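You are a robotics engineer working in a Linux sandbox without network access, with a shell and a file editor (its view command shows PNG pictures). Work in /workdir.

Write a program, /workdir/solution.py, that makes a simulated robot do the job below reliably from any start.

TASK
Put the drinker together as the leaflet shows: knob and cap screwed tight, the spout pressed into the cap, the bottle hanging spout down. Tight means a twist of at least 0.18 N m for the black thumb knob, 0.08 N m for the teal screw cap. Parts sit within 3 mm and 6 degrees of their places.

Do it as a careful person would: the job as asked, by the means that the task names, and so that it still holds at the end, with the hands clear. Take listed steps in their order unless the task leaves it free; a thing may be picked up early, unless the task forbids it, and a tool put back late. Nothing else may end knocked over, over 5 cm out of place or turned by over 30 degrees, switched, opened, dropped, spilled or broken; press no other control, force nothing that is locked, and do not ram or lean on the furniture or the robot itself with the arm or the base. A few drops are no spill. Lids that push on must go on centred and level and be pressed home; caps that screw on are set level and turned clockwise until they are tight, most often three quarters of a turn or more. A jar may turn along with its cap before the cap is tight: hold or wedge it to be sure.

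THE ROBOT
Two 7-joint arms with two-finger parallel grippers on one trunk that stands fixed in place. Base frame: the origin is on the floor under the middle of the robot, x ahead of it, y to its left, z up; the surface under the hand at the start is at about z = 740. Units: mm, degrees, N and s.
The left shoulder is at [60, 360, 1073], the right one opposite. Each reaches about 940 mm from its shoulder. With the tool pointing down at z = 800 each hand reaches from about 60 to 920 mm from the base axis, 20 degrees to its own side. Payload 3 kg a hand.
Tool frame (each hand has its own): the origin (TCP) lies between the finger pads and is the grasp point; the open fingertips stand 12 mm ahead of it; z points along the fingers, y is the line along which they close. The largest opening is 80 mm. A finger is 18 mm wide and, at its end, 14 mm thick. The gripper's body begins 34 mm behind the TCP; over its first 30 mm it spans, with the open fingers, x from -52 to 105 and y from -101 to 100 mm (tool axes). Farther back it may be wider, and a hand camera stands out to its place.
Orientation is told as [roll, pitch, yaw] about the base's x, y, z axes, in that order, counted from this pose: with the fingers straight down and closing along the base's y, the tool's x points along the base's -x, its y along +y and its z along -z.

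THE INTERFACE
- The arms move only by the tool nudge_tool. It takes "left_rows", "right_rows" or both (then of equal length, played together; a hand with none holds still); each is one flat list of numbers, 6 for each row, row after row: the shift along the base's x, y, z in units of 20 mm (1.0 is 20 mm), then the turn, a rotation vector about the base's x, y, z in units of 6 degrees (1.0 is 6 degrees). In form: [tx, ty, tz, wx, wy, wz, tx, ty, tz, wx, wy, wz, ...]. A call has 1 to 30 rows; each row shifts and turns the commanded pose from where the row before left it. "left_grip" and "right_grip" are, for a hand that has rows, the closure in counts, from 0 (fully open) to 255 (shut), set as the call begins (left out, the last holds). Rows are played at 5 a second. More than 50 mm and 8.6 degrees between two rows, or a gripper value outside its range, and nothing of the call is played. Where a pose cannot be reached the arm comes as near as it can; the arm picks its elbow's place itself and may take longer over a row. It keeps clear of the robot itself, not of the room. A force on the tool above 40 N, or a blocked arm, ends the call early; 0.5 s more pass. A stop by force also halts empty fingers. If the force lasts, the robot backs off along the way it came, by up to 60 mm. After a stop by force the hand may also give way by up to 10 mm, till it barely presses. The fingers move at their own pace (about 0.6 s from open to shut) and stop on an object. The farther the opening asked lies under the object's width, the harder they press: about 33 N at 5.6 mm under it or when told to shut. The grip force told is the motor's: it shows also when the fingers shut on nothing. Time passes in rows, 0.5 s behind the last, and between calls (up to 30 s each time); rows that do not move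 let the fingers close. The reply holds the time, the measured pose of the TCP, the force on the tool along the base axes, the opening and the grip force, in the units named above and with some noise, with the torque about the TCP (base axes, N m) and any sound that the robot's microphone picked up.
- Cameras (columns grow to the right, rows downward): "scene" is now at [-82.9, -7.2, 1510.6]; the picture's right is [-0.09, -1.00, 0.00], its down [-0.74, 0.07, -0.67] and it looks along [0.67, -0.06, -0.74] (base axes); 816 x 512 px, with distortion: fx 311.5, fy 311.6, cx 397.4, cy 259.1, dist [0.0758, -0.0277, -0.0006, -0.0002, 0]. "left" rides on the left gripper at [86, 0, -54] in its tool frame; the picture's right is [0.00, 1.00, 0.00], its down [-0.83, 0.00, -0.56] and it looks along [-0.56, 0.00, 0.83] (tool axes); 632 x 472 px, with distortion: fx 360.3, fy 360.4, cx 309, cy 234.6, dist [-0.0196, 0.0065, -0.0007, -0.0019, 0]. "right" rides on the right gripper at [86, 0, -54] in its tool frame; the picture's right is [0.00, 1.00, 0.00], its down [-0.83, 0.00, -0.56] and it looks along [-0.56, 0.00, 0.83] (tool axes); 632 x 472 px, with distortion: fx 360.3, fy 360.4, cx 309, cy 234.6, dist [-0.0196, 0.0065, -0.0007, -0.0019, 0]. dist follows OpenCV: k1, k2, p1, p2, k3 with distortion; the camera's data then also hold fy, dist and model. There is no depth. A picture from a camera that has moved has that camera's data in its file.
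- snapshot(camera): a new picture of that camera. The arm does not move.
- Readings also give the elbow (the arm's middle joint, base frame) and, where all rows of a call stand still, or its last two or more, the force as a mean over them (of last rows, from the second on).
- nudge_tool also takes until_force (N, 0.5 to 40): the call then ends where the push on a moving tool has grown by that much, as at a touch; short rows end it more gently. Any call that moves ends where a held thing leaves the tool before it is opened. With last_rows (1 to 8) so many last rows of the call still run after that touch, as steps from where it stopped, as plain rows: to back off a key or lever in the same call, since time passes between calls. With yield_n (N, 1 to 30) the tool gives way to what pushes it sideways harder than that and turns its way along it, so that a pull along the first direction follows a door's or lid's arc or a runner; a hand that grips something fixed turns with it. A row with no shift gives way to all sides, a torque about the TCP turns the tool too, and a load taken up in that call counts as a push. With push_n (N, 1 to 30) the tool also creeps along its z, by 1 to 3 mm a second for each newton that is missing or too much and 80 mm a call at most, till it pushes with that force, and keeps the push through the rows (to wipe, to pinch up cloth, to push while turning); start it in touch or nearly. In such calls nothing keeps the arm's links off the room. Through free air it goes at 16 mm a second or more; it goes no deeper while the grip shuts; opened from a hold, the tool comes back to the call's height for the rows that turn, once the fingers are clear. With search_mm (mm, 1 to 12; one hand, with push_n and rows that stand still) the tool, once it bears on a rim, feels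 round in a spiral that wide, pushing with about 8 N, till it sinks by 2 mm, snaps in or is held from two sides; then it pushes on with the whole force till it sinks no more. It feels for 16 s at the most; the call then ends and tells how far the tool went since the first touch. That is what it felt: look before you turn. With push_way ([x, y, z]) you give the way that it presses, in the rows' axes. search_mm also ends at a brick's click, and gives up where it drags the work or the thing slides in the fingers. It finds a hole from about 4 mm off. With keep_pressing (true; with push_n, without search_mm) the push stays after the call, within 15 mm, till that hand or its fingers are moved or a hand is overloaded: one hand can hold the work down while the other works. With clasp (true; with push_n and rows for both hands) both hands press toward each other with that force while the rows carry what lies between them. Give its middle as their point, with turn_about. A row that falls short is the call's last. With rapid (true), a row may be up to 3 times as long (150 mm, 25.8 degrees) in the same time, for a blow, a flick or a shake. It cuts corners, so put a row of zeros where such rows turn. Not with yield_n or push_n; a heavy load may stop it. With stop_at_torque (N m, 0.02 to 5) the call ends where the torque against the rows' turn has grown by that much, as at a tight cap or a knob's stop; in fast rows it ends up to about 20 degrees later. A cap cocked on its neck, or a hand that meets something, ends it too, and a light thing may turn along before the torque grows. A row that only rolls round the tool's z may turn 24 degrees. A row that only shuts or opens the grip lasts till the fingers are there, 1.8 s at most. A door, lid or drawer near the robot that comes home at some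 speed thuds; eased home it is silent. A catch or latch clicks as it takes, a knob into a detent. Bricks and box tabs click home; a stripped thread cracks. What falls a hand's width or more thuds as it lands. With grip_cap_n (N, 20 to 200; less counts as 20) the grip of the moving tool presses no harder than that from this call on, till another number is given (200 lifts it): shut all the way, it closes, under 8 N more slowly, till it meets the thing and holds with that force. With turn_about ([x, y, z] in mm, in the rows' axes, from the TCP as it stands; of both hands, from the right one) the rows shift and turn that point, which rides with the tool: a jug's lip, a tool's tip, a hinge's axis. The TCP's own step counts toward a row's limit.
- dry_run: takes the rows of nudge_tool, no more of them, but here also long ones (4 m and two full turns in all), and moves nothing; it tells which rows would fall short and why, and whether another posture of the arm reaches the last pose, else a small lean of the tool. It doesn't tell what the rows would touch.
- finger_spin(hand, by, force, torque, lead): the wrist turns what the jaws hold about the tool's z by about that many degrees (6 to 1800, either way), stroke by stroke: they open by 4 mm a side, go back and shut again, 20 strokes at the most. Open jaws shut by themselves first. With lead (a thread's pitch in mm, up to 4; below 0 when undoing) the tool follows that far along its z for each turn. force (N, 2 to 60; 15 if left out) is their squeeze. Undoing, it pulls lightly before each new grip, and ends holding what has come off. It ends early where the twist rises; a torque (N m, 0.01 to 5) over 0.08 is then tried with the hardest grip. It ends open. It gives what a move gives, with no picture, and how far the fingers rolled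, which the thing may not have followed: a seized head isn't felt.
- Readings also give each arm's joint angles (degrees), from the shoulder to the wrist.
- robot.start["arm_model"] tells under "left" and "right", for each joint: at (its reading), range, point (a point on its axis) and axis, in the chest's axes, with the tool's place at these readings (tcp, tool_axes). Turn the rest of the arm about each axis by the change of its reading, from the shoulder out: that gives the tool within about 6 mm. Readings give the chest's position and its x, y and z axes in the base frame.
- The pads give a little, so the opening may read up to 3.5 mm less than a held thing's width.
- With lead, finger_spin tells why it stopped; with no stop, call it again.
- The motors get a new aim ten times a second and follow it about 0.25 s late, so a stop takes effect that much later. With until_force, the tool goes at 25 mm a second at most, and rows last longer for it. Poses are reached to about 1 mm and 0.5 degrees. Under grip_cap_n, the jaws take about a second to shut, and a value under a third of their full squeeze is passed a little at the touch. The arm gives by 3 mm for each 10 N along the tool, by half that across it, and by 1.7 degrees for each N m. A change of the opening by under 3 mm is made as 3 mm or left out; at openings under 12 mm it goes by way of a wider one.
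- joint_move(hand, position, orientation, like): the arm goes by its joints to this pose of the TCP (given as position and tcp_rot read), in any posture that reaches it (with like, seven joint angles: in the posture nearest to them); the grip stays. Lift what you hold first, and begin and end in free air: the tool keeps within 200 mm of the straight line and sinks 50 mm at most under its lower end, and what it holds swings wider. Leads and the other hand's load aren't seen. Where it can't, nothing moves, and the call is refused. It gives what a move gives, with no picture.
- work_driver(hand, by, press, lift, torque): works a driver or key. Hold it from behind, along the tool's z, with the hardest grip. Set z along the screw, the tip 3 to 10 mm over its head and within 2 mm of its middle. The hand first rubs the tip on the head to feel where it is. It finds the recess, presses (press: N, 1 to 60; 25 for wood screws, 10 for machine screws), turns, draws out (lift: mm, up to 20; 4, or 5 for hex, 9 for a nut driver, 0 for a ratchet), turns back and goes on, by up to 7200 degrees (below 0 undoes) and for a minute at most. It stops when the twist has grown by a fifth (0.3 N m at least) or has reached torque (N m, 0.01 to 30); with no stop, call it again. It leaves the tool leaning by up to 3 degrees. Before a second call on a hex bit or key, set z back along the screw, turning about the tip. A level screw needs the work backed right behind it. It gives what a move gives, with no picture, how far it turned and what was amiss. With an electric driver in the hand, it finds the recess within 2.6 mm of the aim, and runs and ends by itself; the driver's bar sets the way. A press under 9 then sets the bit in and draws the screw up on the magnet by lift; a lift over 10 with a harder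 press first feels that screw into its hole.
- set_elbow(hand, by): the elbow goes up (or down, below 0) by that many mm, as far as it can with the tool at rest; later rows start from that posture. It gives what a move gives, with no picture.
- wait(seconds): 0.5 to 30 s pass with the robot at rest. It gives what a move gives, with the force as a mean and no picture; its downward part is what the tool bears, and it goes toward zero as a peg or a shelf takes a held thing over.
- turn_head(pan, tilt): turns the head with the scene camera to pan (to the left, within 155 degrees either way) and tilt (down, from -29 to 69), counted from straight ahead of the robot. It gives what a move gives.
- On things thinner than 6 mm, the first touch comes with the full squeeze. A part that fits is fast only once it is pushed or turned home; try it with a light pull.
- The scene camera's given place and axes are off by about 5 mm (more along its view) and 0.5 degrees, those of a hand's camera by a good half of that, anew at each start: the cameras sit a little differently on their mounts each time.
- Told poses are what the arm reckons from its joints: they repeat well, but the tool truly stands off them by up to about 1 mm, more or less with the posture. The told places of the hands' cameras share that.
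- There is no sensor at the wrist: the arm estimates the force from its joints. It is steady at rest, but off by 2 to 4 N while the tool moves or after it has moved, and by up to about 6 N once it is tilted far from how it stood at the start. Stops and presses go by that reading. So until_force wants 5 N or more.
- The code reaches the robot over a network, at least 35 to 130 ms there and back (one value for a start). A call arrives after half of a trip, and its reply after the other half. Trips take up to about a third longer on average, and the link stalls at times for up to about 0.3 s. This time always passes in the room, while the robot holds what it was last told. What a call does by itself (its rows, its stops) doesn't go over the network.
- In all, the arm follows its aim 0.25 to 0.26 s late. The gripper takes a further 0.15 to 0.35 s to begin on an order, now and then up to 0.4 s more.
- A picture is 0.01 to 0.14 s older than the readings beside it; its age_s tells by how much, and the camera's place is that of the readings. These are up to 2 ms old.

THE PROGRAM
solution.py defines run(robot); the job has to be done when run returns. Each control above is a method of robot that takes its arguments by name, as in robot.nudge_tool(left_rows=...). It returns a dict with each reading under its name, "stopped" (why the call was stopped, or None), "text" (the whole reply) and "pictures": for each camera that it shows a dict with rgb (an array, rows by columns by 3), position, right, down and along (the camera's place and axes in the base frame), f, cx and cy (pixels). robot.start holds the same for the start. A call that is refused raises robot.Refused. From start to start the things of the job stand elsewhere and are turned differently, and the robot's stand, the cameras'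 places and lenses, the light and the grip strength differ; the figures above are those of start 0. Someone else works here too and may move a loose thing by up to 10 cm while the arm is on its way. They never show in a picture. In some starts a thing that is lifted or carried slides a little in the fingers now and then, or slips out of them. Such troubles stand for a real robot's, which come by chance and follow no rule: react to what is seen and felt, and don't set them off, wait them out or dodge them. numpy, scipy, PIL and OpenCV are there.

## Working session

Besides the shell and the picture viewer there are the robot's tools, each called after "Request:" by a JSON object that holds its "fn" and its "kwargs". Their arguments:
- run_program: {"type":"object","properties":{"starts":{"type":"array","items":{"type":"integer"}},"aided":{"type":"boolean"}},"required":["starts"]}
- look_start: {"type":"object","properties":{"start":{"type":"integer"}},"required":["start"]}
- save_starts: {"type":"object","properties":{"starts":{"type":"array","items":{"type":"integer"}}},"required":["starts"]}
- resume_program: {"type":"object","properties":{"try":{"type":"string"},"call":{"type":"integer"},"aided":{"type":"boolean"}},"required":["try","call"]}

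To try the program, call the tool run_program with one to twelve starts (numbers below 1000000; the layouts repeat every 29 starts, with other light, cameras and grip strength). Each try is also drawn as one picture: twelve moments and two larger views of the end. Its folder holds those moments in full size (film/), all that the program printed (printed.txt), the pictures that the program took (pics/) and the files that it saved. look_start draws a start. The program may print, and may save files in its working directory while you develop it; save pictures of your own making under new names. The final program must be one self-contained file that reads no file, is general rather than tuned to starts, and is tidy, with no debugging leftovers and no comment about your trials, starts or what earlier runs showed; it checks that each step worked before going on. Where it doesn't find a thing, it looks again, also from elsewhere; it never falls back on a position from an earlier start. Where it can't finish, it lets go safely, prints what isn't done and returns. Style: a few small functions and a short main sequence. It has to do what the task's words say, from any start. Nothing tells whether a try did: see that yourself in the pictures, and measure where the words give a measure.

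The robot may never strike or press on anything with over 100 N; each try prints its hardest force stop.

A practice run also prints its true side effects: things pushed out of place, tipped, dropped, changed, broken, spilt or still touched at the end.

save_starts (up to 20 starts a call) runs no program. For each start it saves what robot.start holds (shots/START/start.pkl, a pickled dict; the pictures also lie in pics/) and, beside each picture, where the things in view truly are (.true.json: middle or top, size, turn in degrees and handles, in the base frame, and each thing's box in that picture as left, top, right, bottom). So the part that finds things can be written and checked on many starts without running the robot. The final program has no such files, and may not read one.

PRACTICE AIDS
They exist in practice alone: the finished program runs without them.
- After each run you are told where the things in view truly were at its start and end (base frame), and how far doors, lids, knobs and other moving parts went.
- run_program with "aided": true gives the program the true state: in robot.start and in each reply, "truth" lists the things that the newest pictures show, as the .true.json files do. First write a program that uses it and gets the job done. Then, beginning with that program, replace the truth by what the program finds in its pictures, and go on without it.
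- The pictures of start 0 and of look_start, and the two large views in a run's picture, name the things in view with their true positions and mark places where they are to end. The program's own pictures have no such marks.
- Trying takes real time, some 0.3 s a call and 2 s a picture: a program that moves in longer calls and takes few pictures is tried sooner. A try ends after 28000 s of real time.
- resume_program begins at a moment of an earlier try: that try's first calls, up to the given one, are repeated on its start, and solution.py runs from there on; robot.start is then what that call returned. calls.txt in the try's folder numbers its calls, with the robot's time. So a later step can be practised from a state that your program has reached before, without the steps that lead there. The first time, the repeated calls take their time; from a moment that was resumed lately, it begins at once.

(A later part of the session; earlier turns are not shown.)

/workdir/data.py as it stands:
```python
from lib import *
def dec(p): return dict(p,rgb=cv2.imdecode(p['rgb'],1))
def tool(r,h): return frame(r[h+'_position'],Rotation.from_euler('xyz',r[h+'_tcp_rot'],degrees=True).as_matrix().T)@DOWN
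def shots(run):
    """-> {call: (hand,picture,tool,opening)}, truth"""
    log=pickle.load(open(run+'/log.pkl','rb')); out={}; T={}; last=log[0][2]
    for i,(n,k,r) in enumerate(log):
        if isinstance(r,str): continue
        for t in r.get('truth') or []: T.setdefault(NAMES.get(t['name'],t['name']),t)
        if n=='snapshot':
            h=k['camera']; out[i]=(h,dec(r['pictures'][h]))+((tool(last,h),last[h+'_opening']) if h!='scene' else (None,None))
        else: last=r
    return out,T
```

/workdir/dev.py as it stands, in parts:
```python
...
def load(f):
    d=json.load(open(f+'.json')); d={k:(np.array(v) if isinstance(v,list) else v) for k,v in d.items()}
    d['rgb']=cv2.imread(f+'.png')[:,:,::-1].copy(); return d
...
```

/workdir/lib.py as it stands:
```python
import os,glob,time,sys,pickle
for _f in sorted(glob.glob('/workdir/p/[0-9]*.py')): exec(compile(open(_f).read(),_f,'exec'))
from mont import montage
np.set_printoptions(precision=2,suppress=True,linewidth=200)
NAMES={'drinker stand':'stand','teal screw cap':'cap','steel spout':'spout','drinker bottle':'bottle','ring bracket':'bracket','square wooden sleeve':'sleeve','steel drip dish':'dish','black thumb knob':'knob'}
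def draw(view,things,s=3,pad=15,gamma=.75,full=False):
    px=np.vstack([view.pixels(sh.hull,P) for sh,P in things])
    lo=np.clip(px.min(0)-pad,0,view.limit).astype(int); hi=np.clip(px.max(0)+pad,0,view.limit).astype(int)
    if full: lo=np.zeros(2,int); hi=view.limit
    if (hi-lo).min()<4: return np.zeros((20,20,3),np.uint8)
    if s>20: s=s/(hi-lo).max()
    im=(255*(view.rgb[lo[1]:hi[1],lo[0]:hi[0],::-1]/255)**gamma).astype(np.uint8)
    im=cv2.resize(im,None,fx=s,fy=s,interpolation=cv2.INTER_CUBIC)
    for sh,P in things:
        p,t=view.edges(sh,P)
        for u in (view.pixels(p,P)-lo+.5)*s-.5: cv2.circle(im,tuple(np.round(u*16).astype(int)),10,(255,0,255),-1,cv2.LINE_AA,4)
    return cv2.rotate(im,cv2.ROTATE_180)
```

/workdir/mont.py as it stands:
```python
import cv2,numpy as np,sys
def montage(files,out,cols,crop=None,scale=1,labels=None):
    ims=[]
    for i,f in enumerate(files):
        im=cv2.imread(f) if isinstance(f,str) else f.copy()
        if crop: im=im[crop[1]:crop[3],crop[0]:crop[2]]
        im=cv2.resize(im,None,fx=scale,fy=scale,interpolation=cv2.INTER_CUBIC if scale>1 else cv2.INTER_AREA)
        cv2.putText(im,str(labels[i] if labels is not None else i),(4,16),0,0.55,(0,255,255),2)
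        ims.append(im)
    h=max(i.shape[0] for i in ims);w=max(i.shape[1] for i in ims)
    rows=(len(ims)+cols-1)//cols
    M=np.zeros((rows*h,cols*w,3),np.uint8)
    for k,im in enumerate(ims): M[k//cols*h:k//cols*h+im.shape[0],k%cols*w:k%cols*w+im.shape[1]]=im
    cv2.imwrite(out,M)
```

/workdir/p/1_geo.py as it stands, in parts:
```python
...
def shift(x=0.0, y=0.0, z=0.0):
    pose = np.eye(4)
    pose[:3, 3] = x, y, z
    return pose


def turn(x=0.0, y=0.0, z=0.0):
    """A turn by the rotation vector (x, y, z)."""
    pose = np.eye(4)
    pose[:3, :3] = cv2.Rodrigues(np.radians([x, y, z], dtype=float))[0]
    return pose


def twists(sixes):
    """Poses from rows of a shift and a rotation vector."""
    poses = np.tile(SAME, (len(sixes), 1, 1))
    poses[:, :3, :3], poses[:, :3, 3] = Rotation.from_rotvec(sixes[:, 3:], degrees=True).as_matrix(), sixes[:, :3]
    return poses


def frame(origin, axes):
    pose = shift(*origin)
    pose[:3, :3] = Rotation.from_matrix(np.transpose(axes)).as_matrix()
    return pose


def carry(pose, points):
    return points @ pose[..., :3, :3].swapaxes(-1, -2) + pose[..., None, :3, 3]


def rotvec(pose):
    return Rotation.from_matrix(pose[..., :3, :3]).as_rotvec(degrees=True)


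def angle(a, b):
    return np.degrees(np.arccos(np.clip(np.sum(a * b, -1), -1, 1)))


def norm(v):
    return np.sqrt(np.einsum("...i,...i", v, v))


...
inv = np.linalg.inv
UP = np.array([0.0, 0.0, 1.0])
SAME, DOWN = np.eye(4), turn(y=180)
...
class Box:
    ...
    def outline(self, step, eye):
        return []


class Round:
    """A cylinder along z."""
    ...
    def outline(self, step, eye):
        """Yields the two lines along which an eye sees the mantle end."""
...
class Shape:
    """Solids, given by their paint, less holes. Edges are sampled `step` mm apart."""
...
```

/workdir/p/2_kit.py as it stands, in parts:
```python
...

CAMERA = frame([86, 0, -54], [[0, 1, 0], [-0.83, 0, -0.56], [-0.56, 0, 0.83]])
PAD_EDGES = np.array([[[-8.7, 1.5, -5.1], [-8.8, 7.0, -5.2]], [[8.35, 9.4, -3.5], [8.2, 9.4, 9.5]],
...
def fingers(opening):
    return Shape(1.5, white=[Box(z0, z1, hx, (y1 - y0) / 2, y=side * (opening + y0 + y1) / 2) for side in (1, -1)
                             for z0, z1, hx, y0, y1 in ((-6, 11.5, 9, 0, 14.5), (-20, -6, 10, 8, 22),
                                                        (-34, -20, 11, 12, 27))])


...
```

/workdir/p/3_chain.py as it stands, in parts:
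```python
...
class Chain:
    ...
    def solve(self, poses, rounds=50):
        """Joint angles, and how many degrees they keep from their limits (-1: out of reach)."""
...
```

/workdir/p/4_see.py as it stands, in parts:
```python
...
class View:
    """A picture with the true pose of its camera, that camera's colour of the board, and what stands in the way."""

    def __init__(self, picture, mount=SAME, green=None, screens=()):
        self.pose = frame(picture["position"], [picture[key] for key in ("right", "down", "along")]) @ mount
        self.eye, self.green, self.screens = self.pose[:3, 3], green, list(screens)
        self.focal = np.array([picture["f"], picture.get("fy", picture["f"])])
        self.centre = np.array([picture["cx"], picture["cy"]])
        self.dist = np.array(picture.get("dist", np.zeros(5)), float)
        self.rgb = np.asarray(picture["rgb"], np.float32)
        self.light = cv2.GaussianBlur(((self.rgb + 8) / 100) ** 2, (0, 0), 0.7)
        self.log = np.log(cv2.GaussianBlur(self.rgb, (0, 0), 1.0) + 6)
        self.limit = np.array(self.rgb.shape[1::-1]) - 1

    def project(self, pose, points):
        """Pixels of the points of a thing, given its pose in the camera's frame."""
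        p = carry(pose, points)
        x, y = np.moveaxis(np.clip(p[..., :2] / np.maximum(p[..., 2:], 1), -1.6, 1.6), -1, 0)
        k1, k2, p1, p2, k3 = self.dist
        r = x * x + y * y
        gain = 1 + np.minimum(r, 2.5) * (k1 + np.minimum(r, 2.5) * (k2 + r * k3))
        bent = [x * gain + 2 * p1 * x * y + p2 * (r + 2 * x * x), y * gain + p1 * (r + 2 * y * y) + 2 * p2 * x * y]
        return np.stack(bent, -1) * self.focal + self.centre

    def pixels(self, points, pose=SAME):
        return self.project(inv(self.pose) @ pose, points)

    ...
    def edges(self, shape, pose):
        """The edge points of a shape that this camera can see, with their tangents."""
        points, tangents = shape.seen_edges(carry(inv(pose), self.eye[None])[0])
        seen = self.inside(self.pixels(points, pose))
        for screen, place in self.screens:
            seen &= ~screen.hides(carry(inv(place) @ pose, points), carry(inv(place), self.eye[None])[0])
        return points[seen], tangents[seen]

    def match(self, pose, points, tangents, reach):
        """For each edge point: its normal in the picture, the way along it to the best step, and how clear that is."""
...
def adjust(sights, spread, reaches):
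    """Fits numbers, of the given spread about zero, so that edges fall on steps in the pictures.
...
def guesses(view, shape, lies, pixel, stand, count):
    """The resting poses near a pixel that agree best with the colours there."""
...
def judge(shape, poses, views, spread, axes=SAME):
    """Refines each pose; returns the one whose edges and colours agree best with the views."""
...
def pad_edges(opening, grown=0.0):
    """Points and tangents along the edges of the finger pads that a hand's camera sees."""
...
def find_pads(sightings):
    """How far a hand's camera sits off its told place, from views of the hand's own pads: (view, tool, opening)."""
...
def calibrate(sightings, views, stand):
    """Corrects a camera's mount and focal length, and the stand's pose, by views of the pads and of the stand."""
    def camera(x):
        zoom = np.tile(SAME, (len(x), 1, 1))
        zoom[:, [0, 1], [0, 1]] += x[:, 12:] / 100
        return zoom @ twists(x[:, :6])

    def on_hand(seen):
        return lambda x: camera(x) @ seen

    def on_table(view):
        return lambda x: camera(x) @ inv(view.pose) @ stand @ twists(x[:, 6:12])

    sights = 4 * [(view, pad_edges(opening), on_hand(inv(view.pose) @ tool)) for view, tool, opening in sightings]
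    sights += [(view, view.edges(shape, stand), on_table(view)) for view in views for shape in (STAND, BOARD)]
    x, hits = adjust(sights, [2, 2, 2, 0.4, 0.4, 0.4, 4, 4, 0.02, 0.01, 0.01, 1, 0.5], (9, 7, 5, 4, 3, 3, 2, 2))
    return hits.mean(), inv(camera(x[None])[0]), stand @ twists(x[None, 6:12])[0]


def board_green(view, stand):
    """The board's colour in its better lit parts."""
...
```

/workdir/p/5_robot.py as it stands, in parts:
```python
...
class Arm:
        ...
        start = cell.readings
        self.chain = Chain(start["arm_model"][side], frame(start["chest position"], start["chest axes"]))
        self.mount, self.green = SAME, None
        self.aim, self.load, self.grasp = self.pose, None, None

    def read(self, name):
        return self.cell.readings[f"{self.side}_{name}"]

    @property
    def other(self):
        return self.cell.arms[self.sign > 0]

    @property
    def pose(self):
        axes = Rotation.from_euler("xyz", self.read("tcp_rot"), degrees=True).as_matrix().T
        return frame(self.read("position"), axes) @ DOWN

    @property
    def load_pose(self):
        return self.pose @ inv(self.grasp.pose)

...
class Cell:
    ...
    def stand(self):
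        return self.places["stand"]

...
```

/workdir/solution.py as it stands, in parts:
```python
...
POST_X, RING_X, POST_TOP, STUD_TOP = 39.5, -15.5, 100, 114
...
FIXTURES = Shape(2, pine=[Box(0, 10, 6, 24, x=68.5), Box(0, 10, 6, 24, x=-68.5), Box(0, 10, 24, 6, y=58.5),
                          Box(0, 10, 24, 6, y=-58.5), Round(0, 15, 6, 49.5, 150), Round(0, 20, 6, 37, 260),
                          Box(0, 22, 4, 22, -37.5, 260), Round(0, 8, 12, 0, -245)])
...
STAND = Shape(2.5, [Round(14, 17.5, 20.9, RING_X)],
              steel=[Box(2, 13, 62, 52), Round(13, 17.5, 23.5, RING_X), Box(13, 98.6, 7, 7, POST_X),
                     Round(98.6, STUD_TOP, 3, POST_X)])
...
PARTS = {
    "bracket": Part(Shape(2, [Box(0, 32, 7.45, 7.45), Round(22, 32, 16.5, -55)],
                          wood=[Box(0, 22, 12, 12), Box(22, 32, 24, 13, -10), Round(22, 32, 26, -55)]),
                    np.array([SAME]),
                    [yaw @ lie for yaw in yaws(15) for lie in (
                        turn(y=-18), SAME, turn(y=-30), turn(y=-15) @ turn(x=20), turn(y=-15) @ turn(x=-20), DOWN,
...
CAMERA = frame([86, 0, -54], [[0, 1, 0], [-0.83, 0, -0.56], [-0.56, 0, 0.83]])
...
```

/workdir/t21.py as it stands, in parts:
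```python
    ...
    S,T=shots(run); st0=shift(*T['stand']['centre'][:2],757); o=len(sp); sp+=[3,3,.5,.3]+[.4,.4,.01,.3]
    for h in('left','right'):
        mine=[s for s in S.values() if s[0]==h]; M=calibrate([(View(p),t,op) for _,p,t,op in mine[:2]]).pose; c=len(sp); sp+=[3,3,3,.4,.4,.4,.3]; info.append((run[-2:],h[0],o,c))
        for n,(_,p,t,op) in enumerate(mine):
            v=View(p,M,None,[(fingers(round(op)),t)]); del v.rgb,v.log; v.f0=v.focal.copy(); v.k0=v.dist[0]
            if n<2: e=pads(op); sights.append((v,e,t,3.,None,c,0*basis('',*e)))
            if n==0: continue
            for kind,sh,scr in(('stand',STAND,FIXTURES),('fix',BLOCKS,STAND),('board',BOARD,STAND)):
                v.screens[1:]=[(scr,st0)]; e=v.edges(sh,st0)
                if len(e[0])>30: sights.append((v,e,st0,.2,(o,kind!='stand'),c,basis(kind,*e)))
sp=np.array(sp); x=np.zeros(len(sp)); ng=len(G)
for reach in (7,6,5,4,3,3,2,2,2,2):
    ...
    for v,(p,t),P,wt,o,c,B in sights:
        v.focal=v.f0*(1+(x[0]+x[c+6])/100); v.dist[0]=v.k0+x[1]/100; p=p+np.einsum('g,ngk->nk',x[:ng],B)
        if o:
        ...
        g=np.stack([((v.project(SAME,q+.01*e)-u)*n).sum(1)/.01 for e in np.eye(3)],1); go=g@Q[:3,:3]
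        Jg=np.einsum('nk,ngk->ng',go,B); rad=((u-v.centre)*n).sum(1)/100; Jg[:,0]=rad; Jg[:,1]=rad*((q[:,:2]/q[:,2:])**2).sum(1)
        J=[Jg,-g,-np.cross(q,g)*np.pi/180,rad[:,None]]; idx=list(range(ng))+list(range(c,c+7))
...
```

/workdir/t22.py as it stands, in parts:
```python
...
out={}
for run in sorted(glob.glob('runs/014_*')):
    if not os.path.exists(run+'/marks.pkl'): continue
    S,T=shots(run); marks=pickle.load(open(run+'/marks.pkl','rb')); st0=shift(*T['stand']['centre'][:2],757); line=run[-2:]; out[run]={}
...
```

```bash
cd /workdir; cat > t23.py <<'E'
from data import *
def cal(sightings,views,stand,sp,per):
    def camera(x):
        zoom=np.tile(SAME,(len(x),1,1)); zoom[:,[0,1],[0,1]]+=x[:,12:13]/100-.003
        return zoom@twists(x[:,:6])
    tr=lambda t:twists(np.c_[t,0*t])
    on_hand=lambda seen:lambda x:camera(x)@seen
    on_table=lambda view,n:lambda x:camera(x)@tr(x[:,13:16]+x[:,16+3*n:19+3*n])@inv(view.pose)@stand@twists(x[:,6:12])
    sights=4*[(view,pad_edges(o),on_hand(inv(view.pose)@t)) for view,t,o in sightings]
    sights+=[(view,view.edges(shape,stand),on_table(view,n)) for n,view in enumerate(views) for shape in (STAND,BOARD)]
    x,hits=adjust(sights,sp+[per]*12,(9,7,5,4,3,3,2,2)); return hits.mean(),x
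for run in sorted(glob.glob('runs/014_*'))[int(sys.argv[1])::2]:
    if not os.path.exists(run+'/marks.pkl'): continue
    S,T=shots(run); marks=pickle.load(open(run+'/marks.pkl','rb')); st0=shift(*T['stand']['centre'][:2],757)
    for h,(_,a,b) in zip(('left','right'),marks):
        mine=[(i,)+s for i,s in S.items() if s[0]==h]; sh,M=find_pads([(View(p),t,o) for i,_,p,t,o in mine[:2]]); line=run[-2:]+h[0]
        mk=lambda p,t,o:View(p,M,None,[(fingers(round(o)),t),(FIXTURES,st0)])
        sg=[(mk(p,t,o),t,o) for i,_,p,t,o in mine[:2]]; views=[sg[1][0]]+[mk(p,t,o) for i,_,p,t,o in mine if a<=i<b]
        for off,per in((.001,.001),(2,.001),(.001,1)):
            sc,x=cal(sg,views,st0,[2,2,2,.4,.4,.4,4,4,2,.01,.01,1,.001]+[off]*2+[.001],per)
            line+=f' | {sc:.2f} {x[6:9].round(1)} r{x[3:6].round(1)}'+(f' o{x[13:15].round(1)}' if off>1 else f' {np.abs(x[16:]).max():.1f}' if per>.5 else '')
        print(line)
E
(python3 t23.py 0 > /tmp/a0 & python3 t23.py 1 > /tmp/a1; wait; cat /tmp/a0 /tmp/a1)
```

```text
58l | 0.70 [ 2.   2.1 -2.3] r[ 0.2 -0.5  0.3] | 0.79 [ 2.1  1.8 -1. ] r[-0.1 -0.3  0.2] o[-1.  -2.2] | 0.80 [ 1.7  1.9 -1.9] r[-0.  -0.4  0.3] 1.8
58r | 0.76 [ 0.7  0.8 -1.4] r[ 0.3 -0.1  0.2] | 0.78 [ 0.7  0.8 -1. ] r[ 0.2 -0.1  0.2] o[ 0.1 -1. ] | 0.78 [ 0.4  0.8 -1.4] r[ 0.2 -0.1  0.1] 0.7
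60l | 0.72 [ 1.9 -0.5 -1.9] r[ 0.3 -0.2  0.1] | 0.80 [ 2.  -0.3 -1. ] r[ 0.  -0.4  0.1] o[ 0.4 -2.2] | 0.80 [ 1.6 -0.1 -1.9] r[ 0.1 -0.3  0.1] 1.7
60r | 0.75 [ 1.2 -0.5 -1. ] r[-0.1  0.   0. ] | 0.78 [ 1.2 -0.5 -0.5] r[-0.2 -0.   0. ] o[ 0.2 -1.1] | 0.80 [ 0.7 -0.3 -1.1] r[-0.2 -0.1  0.1] 1.1
64l | 0.68 [-1.3 -0.4  0.4] r[ 0.2  0.  -0.1] | 0.74 [-1.4 -0.1 -0.4] r[ 0.3 -0.1 -0.1] o[0.7 1.3] | 0.75 [-1.3 -0.1  0.1] r[ 0.3  0.  -0.2] 0.7
64r | 0.75 [-0.8  0.5 -0.2] r[ 0.1 -0.1 -0. ] | 0.80 [-0.8  0.4 -0.8] r[ 0.2 -0.  -0. ] o[-0.4  1.2] | 0.81 [-0.8  0.4 -0.4] r[ 0.2 -0.1  0. ] 0.9
71l | 0.62 [-0.2 -2.1 -0.8] r[-0.1  0.2 -0.1] | 0.72 [-0.1 -1.4 -0.9] r[-0.2 -0.2  0. ] o[ 1.8 -0.4] | 0.74 [-0.2 -1.2 -1.2] r[-0.2 -0.1 -0.1] 1.7
71r | 0.64 [ 0.1 -0.1 -0.1] r[-0.   0.1 -0.1] | 0.69 [ 0.1  0.1 -0.2] r[ 0.1 -0.  -0. ] o[0.7 0.6] | 0.71 [-0.   0.1 -0.2] r[ 0.  0. -0.] 0.8
78l | 0.65 [-1.4  1.1 -0.7] r[-0.4 -0.2  0. ] | 0.77 [-1.5  1.3 -1.3] r[-0.1 -0.  -0. ] o[-1.2  1.7] | 0.77 [-1.   0.9 -0.4] r[-0.2 -0.1 -0. ] 1.4
78r | 0.73 [-1.1  1.8 -0.9] r[-0.2 -0.1 -0. ] | 0.77 [-1.1  1.8 -1.3] r[-0.2  0.1 -0.1] o[-0.8  0.6] | 0.79 [-1.   1.7 -1. ] r[-0.2 -0.  -0. ] 0.8
82l | 0.63 [ 0.5 -2.3 -0.9] r[ 0.2  0.5 -0.1] | 0.78 [ 0.4 -1.7 -0.8] r[-0.1  0.1  0.1] o[ 2. -1.] | 0.78 [ 0.3 -1.6 -1.1] r[-0.   0.1  0. ] 1.8
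82r | 0.75 [-0.1 -0.7 -1.3] r[ 0.1  0.3 -0.1] | 0.78 [-0.1 -0.5 -1.3] r[ 0.1  0.1 -0.1] o[0.7 0.3] | 0.78 [-0.2 -0.4 -1.1] r[ 0.1  0.1 -0.1] 0.8
59l | 0.71 [ 0.4  0.1 -1.3] r[ 0.  -0.2  0. ] | 0.76 [ 0.5 -0.1 -0.5] r[-0.2 -0.1  0. ] o[-0.3 -1.6] | 0.78 [ 0.2 -0.2 -1.2] r[-0.1 -0.1 -0. ] 1.2
59r | 0.76 [ 0.4 -0.6 -0.9] r[-0.   0.3 -0.2] | 0.77 [ 0.4 -0.6 -0.8] r[-0.1  0.2 -0.2] o[ 0.3 -0.4] | 0.78 [ 0.1 -0.5 -1. ] r[-0.1  0.2 -0.2] 0.8
62l | 0.75 [ 1.3 -0.4 -1.9] r[ 0.3 -0.   0. ] | 0.80 [ 1.3 -0.3 -1.3] r[ 0.1 -0.1  0. ] o[ 0.4 -1.6] | 0.81 [ 1.1 -0.2 -1.8] r[ 0.1 -0.1  0. ] 1.2
62r | 0.74 [ 0.3 -0.4 -0.8] r[-0.   0.2 -0.1] | 0.75 [ 0.3 -0.3 -0.6] r[-0.   0.1 -0. ] o[ 0.3 -0.2] | 0.76 [ 0.1 -0.2 -0.9] r[-0.1  0.1 -0. ] 0.5
68l | 0.73 [-0.1 -0.7 -1. ] r[-0.2 -0.1  0. ] | 0.76 [-0.1 -0.6 -1.1] r[-0.2 -0.2  0.1] o[ 0.7 -0.1] | 0.77 [-0.3 -0.7 -1.2] r[-0.2 -0.1  0. ] 0.9
68r | 0.67 [-0.1  1.  -1.1] r[-0.3  0.1  0.1] | 0.69 [-0.1  1.  -1.6] r[-0.1  0.   0.1] o[0.2 1. ] | 0.70 [-0.   1.1 -1.1] r[-0.1  0.1  0. ] 1.3
79l | 0.72 [-1.  -1.8 -0.8] r[-0.4  0.2 -0.2] | 0.82 [-1.1 -1.2 -1.3] r[-0.4 -0.1 -0.1] o[1.4 0.8] | 0.82 [-0.9 -1.1 -0.8] r[-0.4  0.  -0.1] 1.3
79r | 0.75 [-1.3 -0.6 -1.6] r[-0.2  0.1 -0.1] | 0.76 [-1.3 -0.7 -1.9] r[-0.2  0.1 -0.1] o[-0.   0.6] | 0.77 [-1.4 -0.6 -1.6] r[-0.2  0.1 -0. ] 0.5
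83l | 0.66 [-0.7 -2.4 -0.3] r[-0.2  0.3 -0.1] | 0.76 [-0.9 -1.5 -1.1] r[-0.1 -0.   0. ] o[1.7 1.4] | 0.76 [-0.7 -1.5 -0.4] r[-0.2  0.1  0. ] 1.6
83r | 0.66 [-0.4 -0.1 -0.2] r[-0.2 -0.1  0.1] | 0.68 [-0.5 -0.1 -0.8] r[-0. -0.  0.] o[-0.1  1.3] | 0.70 [-0.4 -0.3 -0.5] r[-0.1 -0.1  0.1] 1.3
```

```bash
cd /workdir; cat > t24.py <<'E'
from data import *
for run in ('runs/014_start58','runs/014_start82'):
    S,T=shots(run)
    for i,(h,p,t,o) in S.items():
        if h=='left': c=inv(t)@View(p).pose; print(i,rotvec(t@DOWN).round(0),c[:3,3],rotvec(inv(CAMERA)@c))
E
python3 t24.py
```

```text
6 [ 0. 22.  0.] [ 84.18   0.7  -54.32] [-0.19 -0.03  0.11]
8 [ 0. 22.  0.] [ 84.18   0.7  -54.32] [-0.19 -0.03  0.11]
21 [  4.   4. -90.] [ 86.61   1.86 -53.66] [-0.21 -0.11  0.06]
23 [-3.  4. 60.] [ 84.83  -1.25 -53.41] [-0.25 -0.06  0.11]
25 [ 15.  -0. 179.] [ 88.39  -0.6  -54.03] [-0.28 -0.07  0.08]
51 [  3.   4. -60.] [ 86.05   2.18 -53.5 ] [-0.18 -0.05  0.11]
53 [   8.    0. -180.] [ 88.29  -0.45 -53.45] [-0.25  0.01  0.09]
55 [  3.   5. -60.] [ 85.74   2.22 -53.63] [-0.17 -0.07  0.14]
57 [   8.   -0. -180.] [ 88.1   -0.82 -53.43] [-0.26 -0.02  0.07]
59 [  3.   4. -60.] [ 85.54   1.8  -53.54] [-0.21 -0.06  0.05]
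61 [-3.  4. 60.] [ 84.52  -1.55 -53.63] [-0.16  0.01  0.11]
6 [ 0. 22.  0.] [ 85.16  -1.8  -54.04] [-0.22 -0.02 -0.14]
8 [ 0. 22.  0.] [ 85.16  -1.8  -54.04] [-0.22 -0.02 -0.14]
21 [  4.   4. -90.] [ 84.98   1.29 -53.31] [-0.46 -0.23  0.08]
23 [-2.  4. 60.] [ 87.49  -1.12 -53.52] [-0.25 -0.01 -0.01]
25 [ -16.   -0. -179.] [ 86.96   1.76 -53.92] [-0.13  0.05 -0.01]
47 [  4.   4. -90.] [ 85.17   1.19 -53.28] [-0.22  0.05 -0.03]
49 [-1.  5. 30.] [ 86.54  -1.66 -53.92] [-0.28 -0.01 -0.01]
51 [  4.   4. -90.] [ 84.21   0.67 -53.94] [-0.25  0.15 -0.02]
53 [-1.  5. 30.] [ 86.12  -1.83 -53.48] [-0.24  0.   -0.03]
55 [  4.   4. -90.] [ 84.63   0.63 -53.85] [-0.24  0.09 -0.11]
57 [-1.  5. 30.] [ 86.31  -1.97 -53.6 ] [-0.21 -0.01 -0.07]
59 [   6.    3. -120.] [ 85.13   1.49 -53.56] [-0.22  0.14 -0.04]
61 [-3.  5. 60.] [ 87.6   -1.34 -53.42] [-0.25 -0.05 -0.03]
```

```bash
cd /workdir; python3 - <<'E'
from lib import *
C=CAMERA@turn(x=-.22); print(C[:3,:3].T.round(4).tolist())
log=pickle.load(open('runs/014_start58/log.pkl','rb')); print(log[21][0],list(log[21][2])[:30]); print([ (log[i][2]['left_position'],log[i][2]['left_tcp_rot']) for i in (20,21)], log[21][2]['pictures']['left']['age_s'])
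E
python3 - <<'E'
s=open('/workdir/p/4_see.py').read()
s=s.replace('''    """A picture with the true pose of its camera, that camera's colour of the board, and what stands in the way."""

    def __init__(self, picture, mount=SAME, green=None, screens=()):
        self.pose = frame(picture["position"], [picture[key] for key in ("right", "down", "along")]) @ mount
        self.eye, self.green, self.screens = self.pose[:3, 3], green, list(screens)
''','''    """A picture with the pose of its camera, that camera's colour of the board, and what stands in the way."""

    def __init__(self, picture, pose, green=None, screens=()):
        self.pose, self.green, self.screens = pose, green, list(screens)
''').replace('''    def project(self, pose, points):''','''    @property
    def eye(self):
        return self.pose[:3, 3]

    def project(self, pose, points):''')
open('/workdir/p/4_see.py','w').write(s)
E
```

```text
[[0.0, 1.0, 0.0], [-0.8268, 0.0, -0.5625], [-0.5625, 0.0, 0.8268]]
snapshot ['stopped', 'text', 'taken', 'truth', 'pictures']Traceback (most recent call last):
  File "<stdin>", line 3, in <module>
KeyError: 'left_position'
```

```bash
cd /workdir; python3 - <<'E'
s=open('p/2_kit.py').read()
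s=s.replace("[[0, 1, 0], [-0.83, 0, -0.56], [-0.56, 0, 0.83]]","[[0, 1, 0], [-0.8268, 0, -0.5625], [-0.5625, 0, 0.8268]]")
open('p/2_kit.py','w').write(s)
s=open('data.py').read()
s=s.replace("    return out,T\n","""    for h in('left','right'):
        I=[i for i in out if out[i][0]==h]
        if not I: continue
        told=np.array([frame(out[i][1]['position'],[out[i][1][k] for k in('right','down','along')]) for i in I]); nom=np.array([out[i][2] for i in I])@CAMERA
        et=np.median((told-nom)[:,:3,3],0); eR=np.median(rotvec(told@inv(nom)),0)
        for i,c in zip(I,told):
            c2=inv(turn(*eR))@c; c2[:3,3]=c[:3,3]-et; out[i]=(h,out[i][1],c2@inv(CAMERA),out[i][3])
    return out,T
def V(s,M=SAME,green=None,screens=()): return View(s[1],s[2]@CAMERA@M,green,[(fingers(round(s[3])),s[2])]+list(screens))
""")
open('data.py','w').write(s)
s=open('p/4_see.py').read()
s=s.replace("4, 4, 0.02, 0.01, 0.01, 1, 0.5]","4, 4, 2, 0.01, 0.01, 1, 0.5]")
open('p/4_see.py','w').write(s)
E
cat > t22.py <<'E'
from data import *
out={}
for run in sorted(glob.glob('runs/014_*')):
    if not os.path.exists(run+'/marks.pkl'): continue
    S,T=shots(run); marks=pickle.load(open(run+'/marks.pkl','rb')); st0=shift(*T['stand']['centre'][:2],757); line=run[-2:]; out[run]={}
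    for h,(_,a,b) in zip(('left','right'),marks):
        mine=[(i,s) for i,s in S.items() if s[0]==h]; sh,M=find_pads([(V(s),s[2],s[3]) for i,s in mine[:2]])
        mk=lambda s:V(s,M,None,[(FIXTURES,st0)])
        sg=[(mk(s),s[2],s[3]) for i,s in mine[:2]]; views=[sg[1][0]]+[mk(s) for i,s in mine if a<=i<b]
        sc,C,st=calibrate(sg,views,st0@shift(1.5,-1.5,1)); out[run][h]=(M@C,st,board_green(views[0],st))
        line+=f' | {sh:.2f} {sc:.2f} {(st-st0)[:3,3].round(1)} yaw {rotvec(st)[2]:.1f} t{(M@C)[:3,3].round(1)} r{rotvec(C).round(1)} f{100/norm(C[:3,0])-100:.1f}'
    print(line)
pickle.dump(out,open('v/cal.pkl','wb'))
E
time python3 t22.py
```

```text
58 | 0.92 0.79 [ 0.4  1.1 -1.8] yaw 0.1 t[0.4 0.8 4.4] r[ 0.1  0.3 -0.2] f-0.2 | 0.93 0.77 [ 0.   1.2 -1.3] yaw -0.0 t[ 1.6 -1.7 -1.7] r[-0.2  0.1 -0.2] f-0.2
59 | 0.95 0.78 [-0.7 -0.3 -0.8] yaw 0.1 t[-1.3 -1.5  5. ] r[ 0.2  0.1 -0. ] f-0.3 | 0.95 0.76 [ 0.1  0.3 -0.8] yaw -0.1 t[-1.4 -0.5 -0.8] r[ 0.1 -0.1  0.1] f-0.3
60 | 0.94 0.79 [-0.2 -0.  -1. ] yaw 0.1 t[-0.6  0.2 -0.9] r[-0.   0.3 -0.1] f-0.4 | 0.96 0.77 [ 0.4  0.2 -0.7] yaw 0.0 t[-2.6  0.1  3.3] r[ 0.2  0.1 -0. ] f-0.2
62 | 0.96 0.80 [-0.1  0.2 -1.4] yaw 0.1 t[-0.7  0.7  2.2] r[-0.1  0.1 -0. ] f-0.3 | 0.95 0.74 [ 0.1  0.4 -0.8] yaw -0.1 t[-0.   2.5  7.6] r[ 0. -0.  0.] f-0.2
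64 | 0.93 0.75 [ 0.1  0.4 -0.3] yaw 0.2 t[2.2 0.2 3.1] r[-0.3  0.1  0. ] f-0.2 | 0.96 0.80 [ 0.1  0.1 -0.5] yaw -0.1 t[1.3 0.5 1.4] r[-0.2  0.1  0. ] f-0.3
68 | 0.94 0.77 [-0.3  0.2 -1. ] yaw 0.1 t[-1.4  0.8  1.6] r[ 0.3  0.3 -0.1] f-0.3 | 0.91 0.71 [ 0.1  1.2 -1. ] yaw -0.1 t[ 2.3 -1.   5.6] r[ 0.2  0.  -0.1] f-0.3
71 | 0.94 0.74 [-0.   0.4 -1.1] yaw 0.1 t[-0.6  1.3  2. ] r[ 0.2  0.2 -0. ] f-0.3 | 0.90 0.68 [ 1.1  1.2 -0.3] yaw 0.1 t[ 0.1  1.4 -4.1] r[-0.1  0.1 -0. ] f-0.2
78 | 0.94 0.77 [-0.1  0.1 -1. ] yaw 0.1 t[1.2 2.5 2.8] r[0.2 0.  0. ] f-0.3 | 0.95 0.77 [-0.8  1.4 -1.1] yaw 0.0 t[ 2.4 -0.3 -2.9] r[0.2 0.  0. ] f-0.2
79 | 0.94 0.82 [-0.3  0.1 -1.2] yaw 0.1 t[ 1.2  0.7 -1.3] r[0.3 0.  0.1] f-0.2 | 0.94 0.76 [-0.5 -0.1 -1.8] yaw -0.0 t[-2.6 -0.1 -1.8] r[ 0.1 -0.   0. ] f-0.2
82 | 0.94 0.78 [-0.5  0.2 -1.1] yaw 0.1 t[-1.6 -0.4  3.8] r[ 0.1 -0.  -0.1] f-0.2 | 0.96 0.76 [ 0.5  0.6 -1.6] yaw -0.0 t[0.4 3.5 1.1] r[-0.3 -0.   0. ] f0.3
83 | 0.96 0.76 [ 0.1 -0.1 -1.1] yaw 0.1 t[ 0.1 -1.   3.9] r[ 0.1  0.  -0. ] f-0.2 | 0.92 0.68 [ 0.4  0.2 -0.7] yaw 0.0 t[-2.4  2.4  0.2] r[ 0.   0.2 -0.1] f-0.3
real	0m30.975s
user	0m26.875s
sys	0m4.824s
```

```bash
cd /workdir; cat > t25.py <<'E'
"""pooled model fit"""
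from data import *
cal=pickle.load(open('v/cal.pkl','rb'))
MODELS={
'stand':(dict(hx=61.4,hy=51.4,z1=13.1,z0=2.3,px=38,pr=7,pz=98.6,sz=113.3,sr=3,rx=-16,ro=23.3,ri=20.9,rz=17,fz=13.9),
  lambda p:Shape(2.5,[Round(p.fz,p.rz,p.ri,p.rx)],a=[Box(p.z0,p.z1,p.hx,p.hy),Round(p.z1,p.rz,p.ro,p.rx),Box(p.z1,p.pz,p.pr,p.pr,p.px),Round(p.pz,p.sz,p.sr,p.px)])),
'board':(dict(hx=150,hy=390,z1=0,z0=-17),lambda p:Shape(6.1,a=[Box(p.z0,p.z1,p.hx,p.hy)])),
'blocks':(dict(x=68.5,y=58.5,w=6,l=24,z=10),lambda p:Shape(2.1,a=[Box(0,p.z,p.w,p.l,x=p.x),Box(0,p.z,p.w,p.l,x=-p.x),Box(0,p.z,p.l,p.w,y=p.y),Box(0,p.z,p.l,p.w,y=-p.y)])),
'cap':(dict(r=15,z=15,r2=10,z2=24,h=6.4,z0=0),lambda p:Shape(1.01,[Round(14,p.z2,p.h)],a=[Round(p.z0,p.z,p.r),Round(p.z,p.z2,p.r2)])),
'sleeve':(dict(h=12,z=56,i=7.45),lambda p:Shape(1.51,[Box(0,p.z,p.i,p.i)],a=[Box(0,p.z,p.h,p.h)])),
'dish':(dict(r=19.6,z=14,i=18.3,f=2,z0=0),lambda p:Shape(1.51,[Round(p.f,p.z,p.i)],a=[Round(p.z0,p.z,p.r)])),
'knob':(dict(r=13.2,z=17,b=4,h=3.4,br=10),lambda p:Shape(1.01,[Round(0,p.z,p.h)],a=[Round(0,p.b,p.br),Round(p.b,p.z,p.r)])),
'bottle':(dict(r=21,z=78,r2=15.6,z2=84,r3=11,z3=99.5,i=9.5,z0=0),lambda p:Shape(2.01,[Round(84,p.z3,p.i)],a=[Round(p.z0,p.z,p.r),Round(p.z,p.z2,p.r2),Round(p.z2,p.z3,p.r3)])),
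'bracket':(dict(d=54.5,ro=26,ri=16.5,z=22,top=32,w=13,e=14,f=12,i=7.45),lambda p:Shape(2.01,[Box(0,p.top,p.i,p.i),Round(p.z,p.top,p.ri,-p.d)],a=[Box(0,p.z,p.f,p.f),Box(p.z,p.top,(p.e+34)/2,p.w,(p.e-34)/2),Round(p.z,p.top,p.ro,-p.d)])),
'spout':(dict(r=5.9,z=7.5,r2=8.5,z2=18,r3=3.2,z3=41),lambda p:Shape(.81,a=[Round(0,p.z,p.r),Round(p.z,p.z2,p.r2),Round(p.z2,p.z3,p.r3)]))}
from types import SimpleNamespace as NS
def raw(sh,eye):
    e=[e for pc in sh.solids+sh.holes for e in pc.edges(sh.step)]+[l for s in sh.solids for l in s.outline(sh.step,eye)]
    return np.vstack([a for a,_ in e])
def edges(kind,v,P):
    th,f=MODELS[kind]; sh=f(NS(**th)); p,t=v.edges(sh,P); eye=carry(inv(P),v.eye[None])[0]; R=raw(sh,eye)
    idx=np.array([np.argmin(np.abs(R-q).sum(1)) for q in p],int)
    return p,t,np.stack([(raw(f(NS(**dict(th,**{k:th[k]+1e-5}))),eye)-R)[idx]/1e-5 for k in th],1)
sp=[1,1,2,2,2]; gi={}
for k,(th,_) in MODELS.items(): gi[k]=list(range(len(sp),len(sp)+len(th))); sp+=[.7]*len(th)
def new(s): o=len(sp); sp.extend(s); return list(range(o,len(sp)))
sights=[]; cams=[]; objs=[]
for run,c in cal.items():
    S,T=shots(run); marks=pickle.load(open(run+'/marks.pkl','rb')); st0=shift(*T['stand']['centre'][:2],757)
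    for h in('left','right'):
        M,st,green=c[h]; M=frame(M[:3,3],M[:3,:3].T); ci=new([3,3,3,.3,.3,.3]); cams.append(ci); mine=[(i,s) for i,s in S.items() if s[0]==h]
        so=new([1,1,.25,.01,.01,.3]); bo=new([1,1,.25,.01,.01,.3]); objs.append(so)
        for n,(i,s) in enumerate(mine):
            v=V(s,M,green); v.f0=v.focal.copy(); v.k0=v.dist[0]
            if n<2: p,t=pad_edges(s[3]); sights.append((v,p,t,np.tile(np.eye(3),(len(p),1,1)),[2,3,4],s[2],None,ci,3.))
            if n==1 or marks[0][1]<=i<marks[1][2]:
                for kind,scr,o in(('stand',FIXTURES,so),('blocks',STAND,bo),('board',STAND,bo)):
                    v.screens[1:]=[(scr,st0)]; e=edges(kind,v,st0); sights.append((v,*e,gi[kind],st0,o,ci,.2))
        for name,a,b in marks[2:]:
            vs=[V(s,M,green,[(STAND,st0),(FIXTURES,st0)]) for i,s in mine if a<=i<b]; t=T[name]
            if not vs or (t['tilt'] and name not in('bracket','spout')): continue
            part=PARTS[name]; lies=[l for l in part.rests if abs(angle(l[:3,2],UP)-t['tilt'])<9]
            ps=[P for v in vs for P in guesses(v,part.shape,lies,v.pixels(np.array([t['centre']]))[0],st0,3)]
            free=name in('bracket','spout'); sc,P=judge(part.shape,ps,vs,[3,3,1,4,4,10] if free else [3,3,.01,.01,.01,10])
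            if sc<.3: print('skip',run,name,sc); continue
            o=new([1,1,1,2,2,2] if free else [1,1,.25,.01,.01,2])
            for v in vs: v.f0=v.focal.copy(); v.k0=v.dist[0]; sights.append((v,*edges(name,v,P),gi[name],P,o,ci,.2))
sp=np.array(sp); x=np.zeros(len(sp))
for reach in (4,4,3,3,2,2,2,2):
    A=np.diag(sp**-2.); b=-x/sp**2; hit=[]
    for v,p,t,B,g_,P,o,c,wt in sights:
        if len(p)<5: continue
        v.focal=v.f0*(1+x[0]/100); v.dist[0]=v.k0+x[1]/100; p=p+np.einsum('g,ngk->nk',x[g_],B)
        if o: P=P@twists(x[None,o])[0]
        Q=inv(twists(x[None,c])[0])@inv(v.pose)@P; n,off,cl=v.match(Q,p,t,reach); q=carry(Q,p); u=v.project(SAME,q)
        g=np.stack([((v.project(SAME,q+.01*e)-u)*n).sum(1)/.01 for e in np.eye(3)],1); go=g@Q[:3,:3]; rad=((u-v.centre)*n).sum(1)/100
        J=[np.c_[rad,rad*((q[:,:2]/q[:,2:])**2).sum(1)],np.einsum('nk,ngk->ng',go,B),-g,-np.cross(q,g)*np.pi/180]; idx=[0,1]+g_+c
        if o: J+=[go,np.cross(p,go)*np.pi/180]; idx+=o
        J=np.hstack(J); w=wt*cl/(1+(off/(.35*reach))**2); A[np.ix_(idx,idx)]+=(J.T*w)@J; b[idx]+=(J.T*w)@off; hit.append(cl*np.exp(-(off/1.2)**2))
    x+=np.linalg.solve(A,b)
print(np.concatenate(hit).mean(),'focal,k1,pads',x[:5]); sd=np.sqrt(np.diag(inv(A)))
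for k,(th,_) in MODELS.items(): print(k,' '.join(f'{n}={v+x[i]:.2f}'+('?' if sd[i]>.2 else '') for (n,v),i in zip(th.items(),gi[k])),T.get(k,{}).get('size'))
print('cams',x[np.array(cams)].mean(0),x[np.array(cams)].std(0),'stand',x[np.array(objs)].mean(0),x[np.array(objs)].std(0))
E
time python3 t25.py
```

```text
bash:  3478 Killed                     python3 t25.py

real	2m9.206s
user	0m43.630s
sys	0m28.213s
```

```bash
cd /workdir; free -g | head -2; python3 - <<'E'
s=open('t25.py').read()
s=s.replace("            if n<2: p,t=pad_edges","            del v.rgb,v.log\n            if n<2: p,t=pad_edges")
s=s.replace("            for v in vs: v.f0=v.focal.copy();","            for v in vs: del v.rgb,v.log; v.__dict__.pop('paints',0); v.f0=v.focal.copy();")
open('t25.py','w').write(s)
E
time python3 t25.py
```

```text
               total        used        free      shared  buff/cache   available
Mem:               3           0           3           0           0           3
0.733170461060536 focal,k1,pads [ 0.06 -0.06  0.19  0.05 -0.3 ]
stand hx=61.28 hy=51.25 z1=12.36 z0=0.86 px=38.13 pr=7.02 pz=97.81 sz=112.51 sr=2.98 rx=-15.93 ro=22.24 ri=20.99 rz=14.46 fz=15.50 [104.0, 124.0, 114.0]
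board hx=149.75 hy=389.58 z1=-0.89 z0=-17.00? None
blocks x=67.97 y=57.88 w=6.23 l=23.71 z=9.46 None
cap r=15.09 z=14.85 r2=9.89 z2=23.58 h=6.62 z0=-0.17? [30.0, 30.0, 24.0]
sleeve h=11.96 z=55.78 i=7.36 [24.0, 24.0, 56.0]
dish r=19.47 z=13.54 i=18.00 f=1.18? z0=1.37? [39.0, 39.0, 14.0]
knob r=13.09 z=16.66 b=3.78? h=3.54 br=10.24? [26.0, 26.0, 17.0]
bottle r=20.73 z=78.38 r2=15.18 z2=85.33 r3=11.04 z3=99.59 i=9.40 z0=0.61? [42.0, 42.0, 100.0]
bracket d=53.95 ro=25.87 ri=16.36 z=21.99? top=31.93 w=12.97 e=13.90 f=11.95 i=7.35 [52.0, 94.0, 32.0]
spout r=5.52 z=7.75 r2=8.26 z2=17.79 r3=2.79 z3=41.15 [17.0, 17.0, 42.0]
cams [ 0.07 -0.01 -0.57 -0.02 -0.01  0.01] [0.05 0.05 0.14 0.03 0.02 0.03] stand [-0.13  0.43 -0.03  0.   -0.   -0.02] [0.37 0.46 0.17 0.   0.   0.07]
real	1m3.659s
user	1m0.799s
sys	0m2.986s
```

```bash
cd /workdir; cat > t20.py <<'E'
from data import *
cal=pickle.load(open('v/cal.pkl','rb')); ims=[]
RING=Shape(4,[Round(13,16,21,RING_X)],a=[Box(0,13,62,52),Round(13,16,23.5,RING_X)])
for run in('runs/014_start62','runs/014_start60'):
  S,T=shots(run); marks=pickle.load(open(run+'/marks.pkl','rb')); a,b=marks[0][1:]; M,st,g=cal[run]['left']; st=st.copy(); st[2,3]=756.6
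  for s in [s for i,s in S.items() if a<=i<b]:
    v=V(s,M); c=v.pixels(np.array([[RING_X,0,14.]]),st)[0].astype(int); im=v.rgb[c[1]-42:c[1]+42,c[0]-42:c[0]+42,::-1]
    im=cv2.resize(np.uint8(np.clip((im-im.mean())*2+128,0,255)),None,fx=5.4,fy=5.4,interpolation=cv2.INTER_CUBIC)
    for u in (v.pixels(v.edges(RING,st)[0],st)-c+42.5)*5.4-.5: cv2.circle(im,tuple(np.round(u).astype(int)),1,(255,0,255),-1)
    ims.append(cv2.rotate(im,cv2.ROTATE_180))
montage(ims,'v/a.png',3)
E
python3 t20.py
```

```text
(no output)
```

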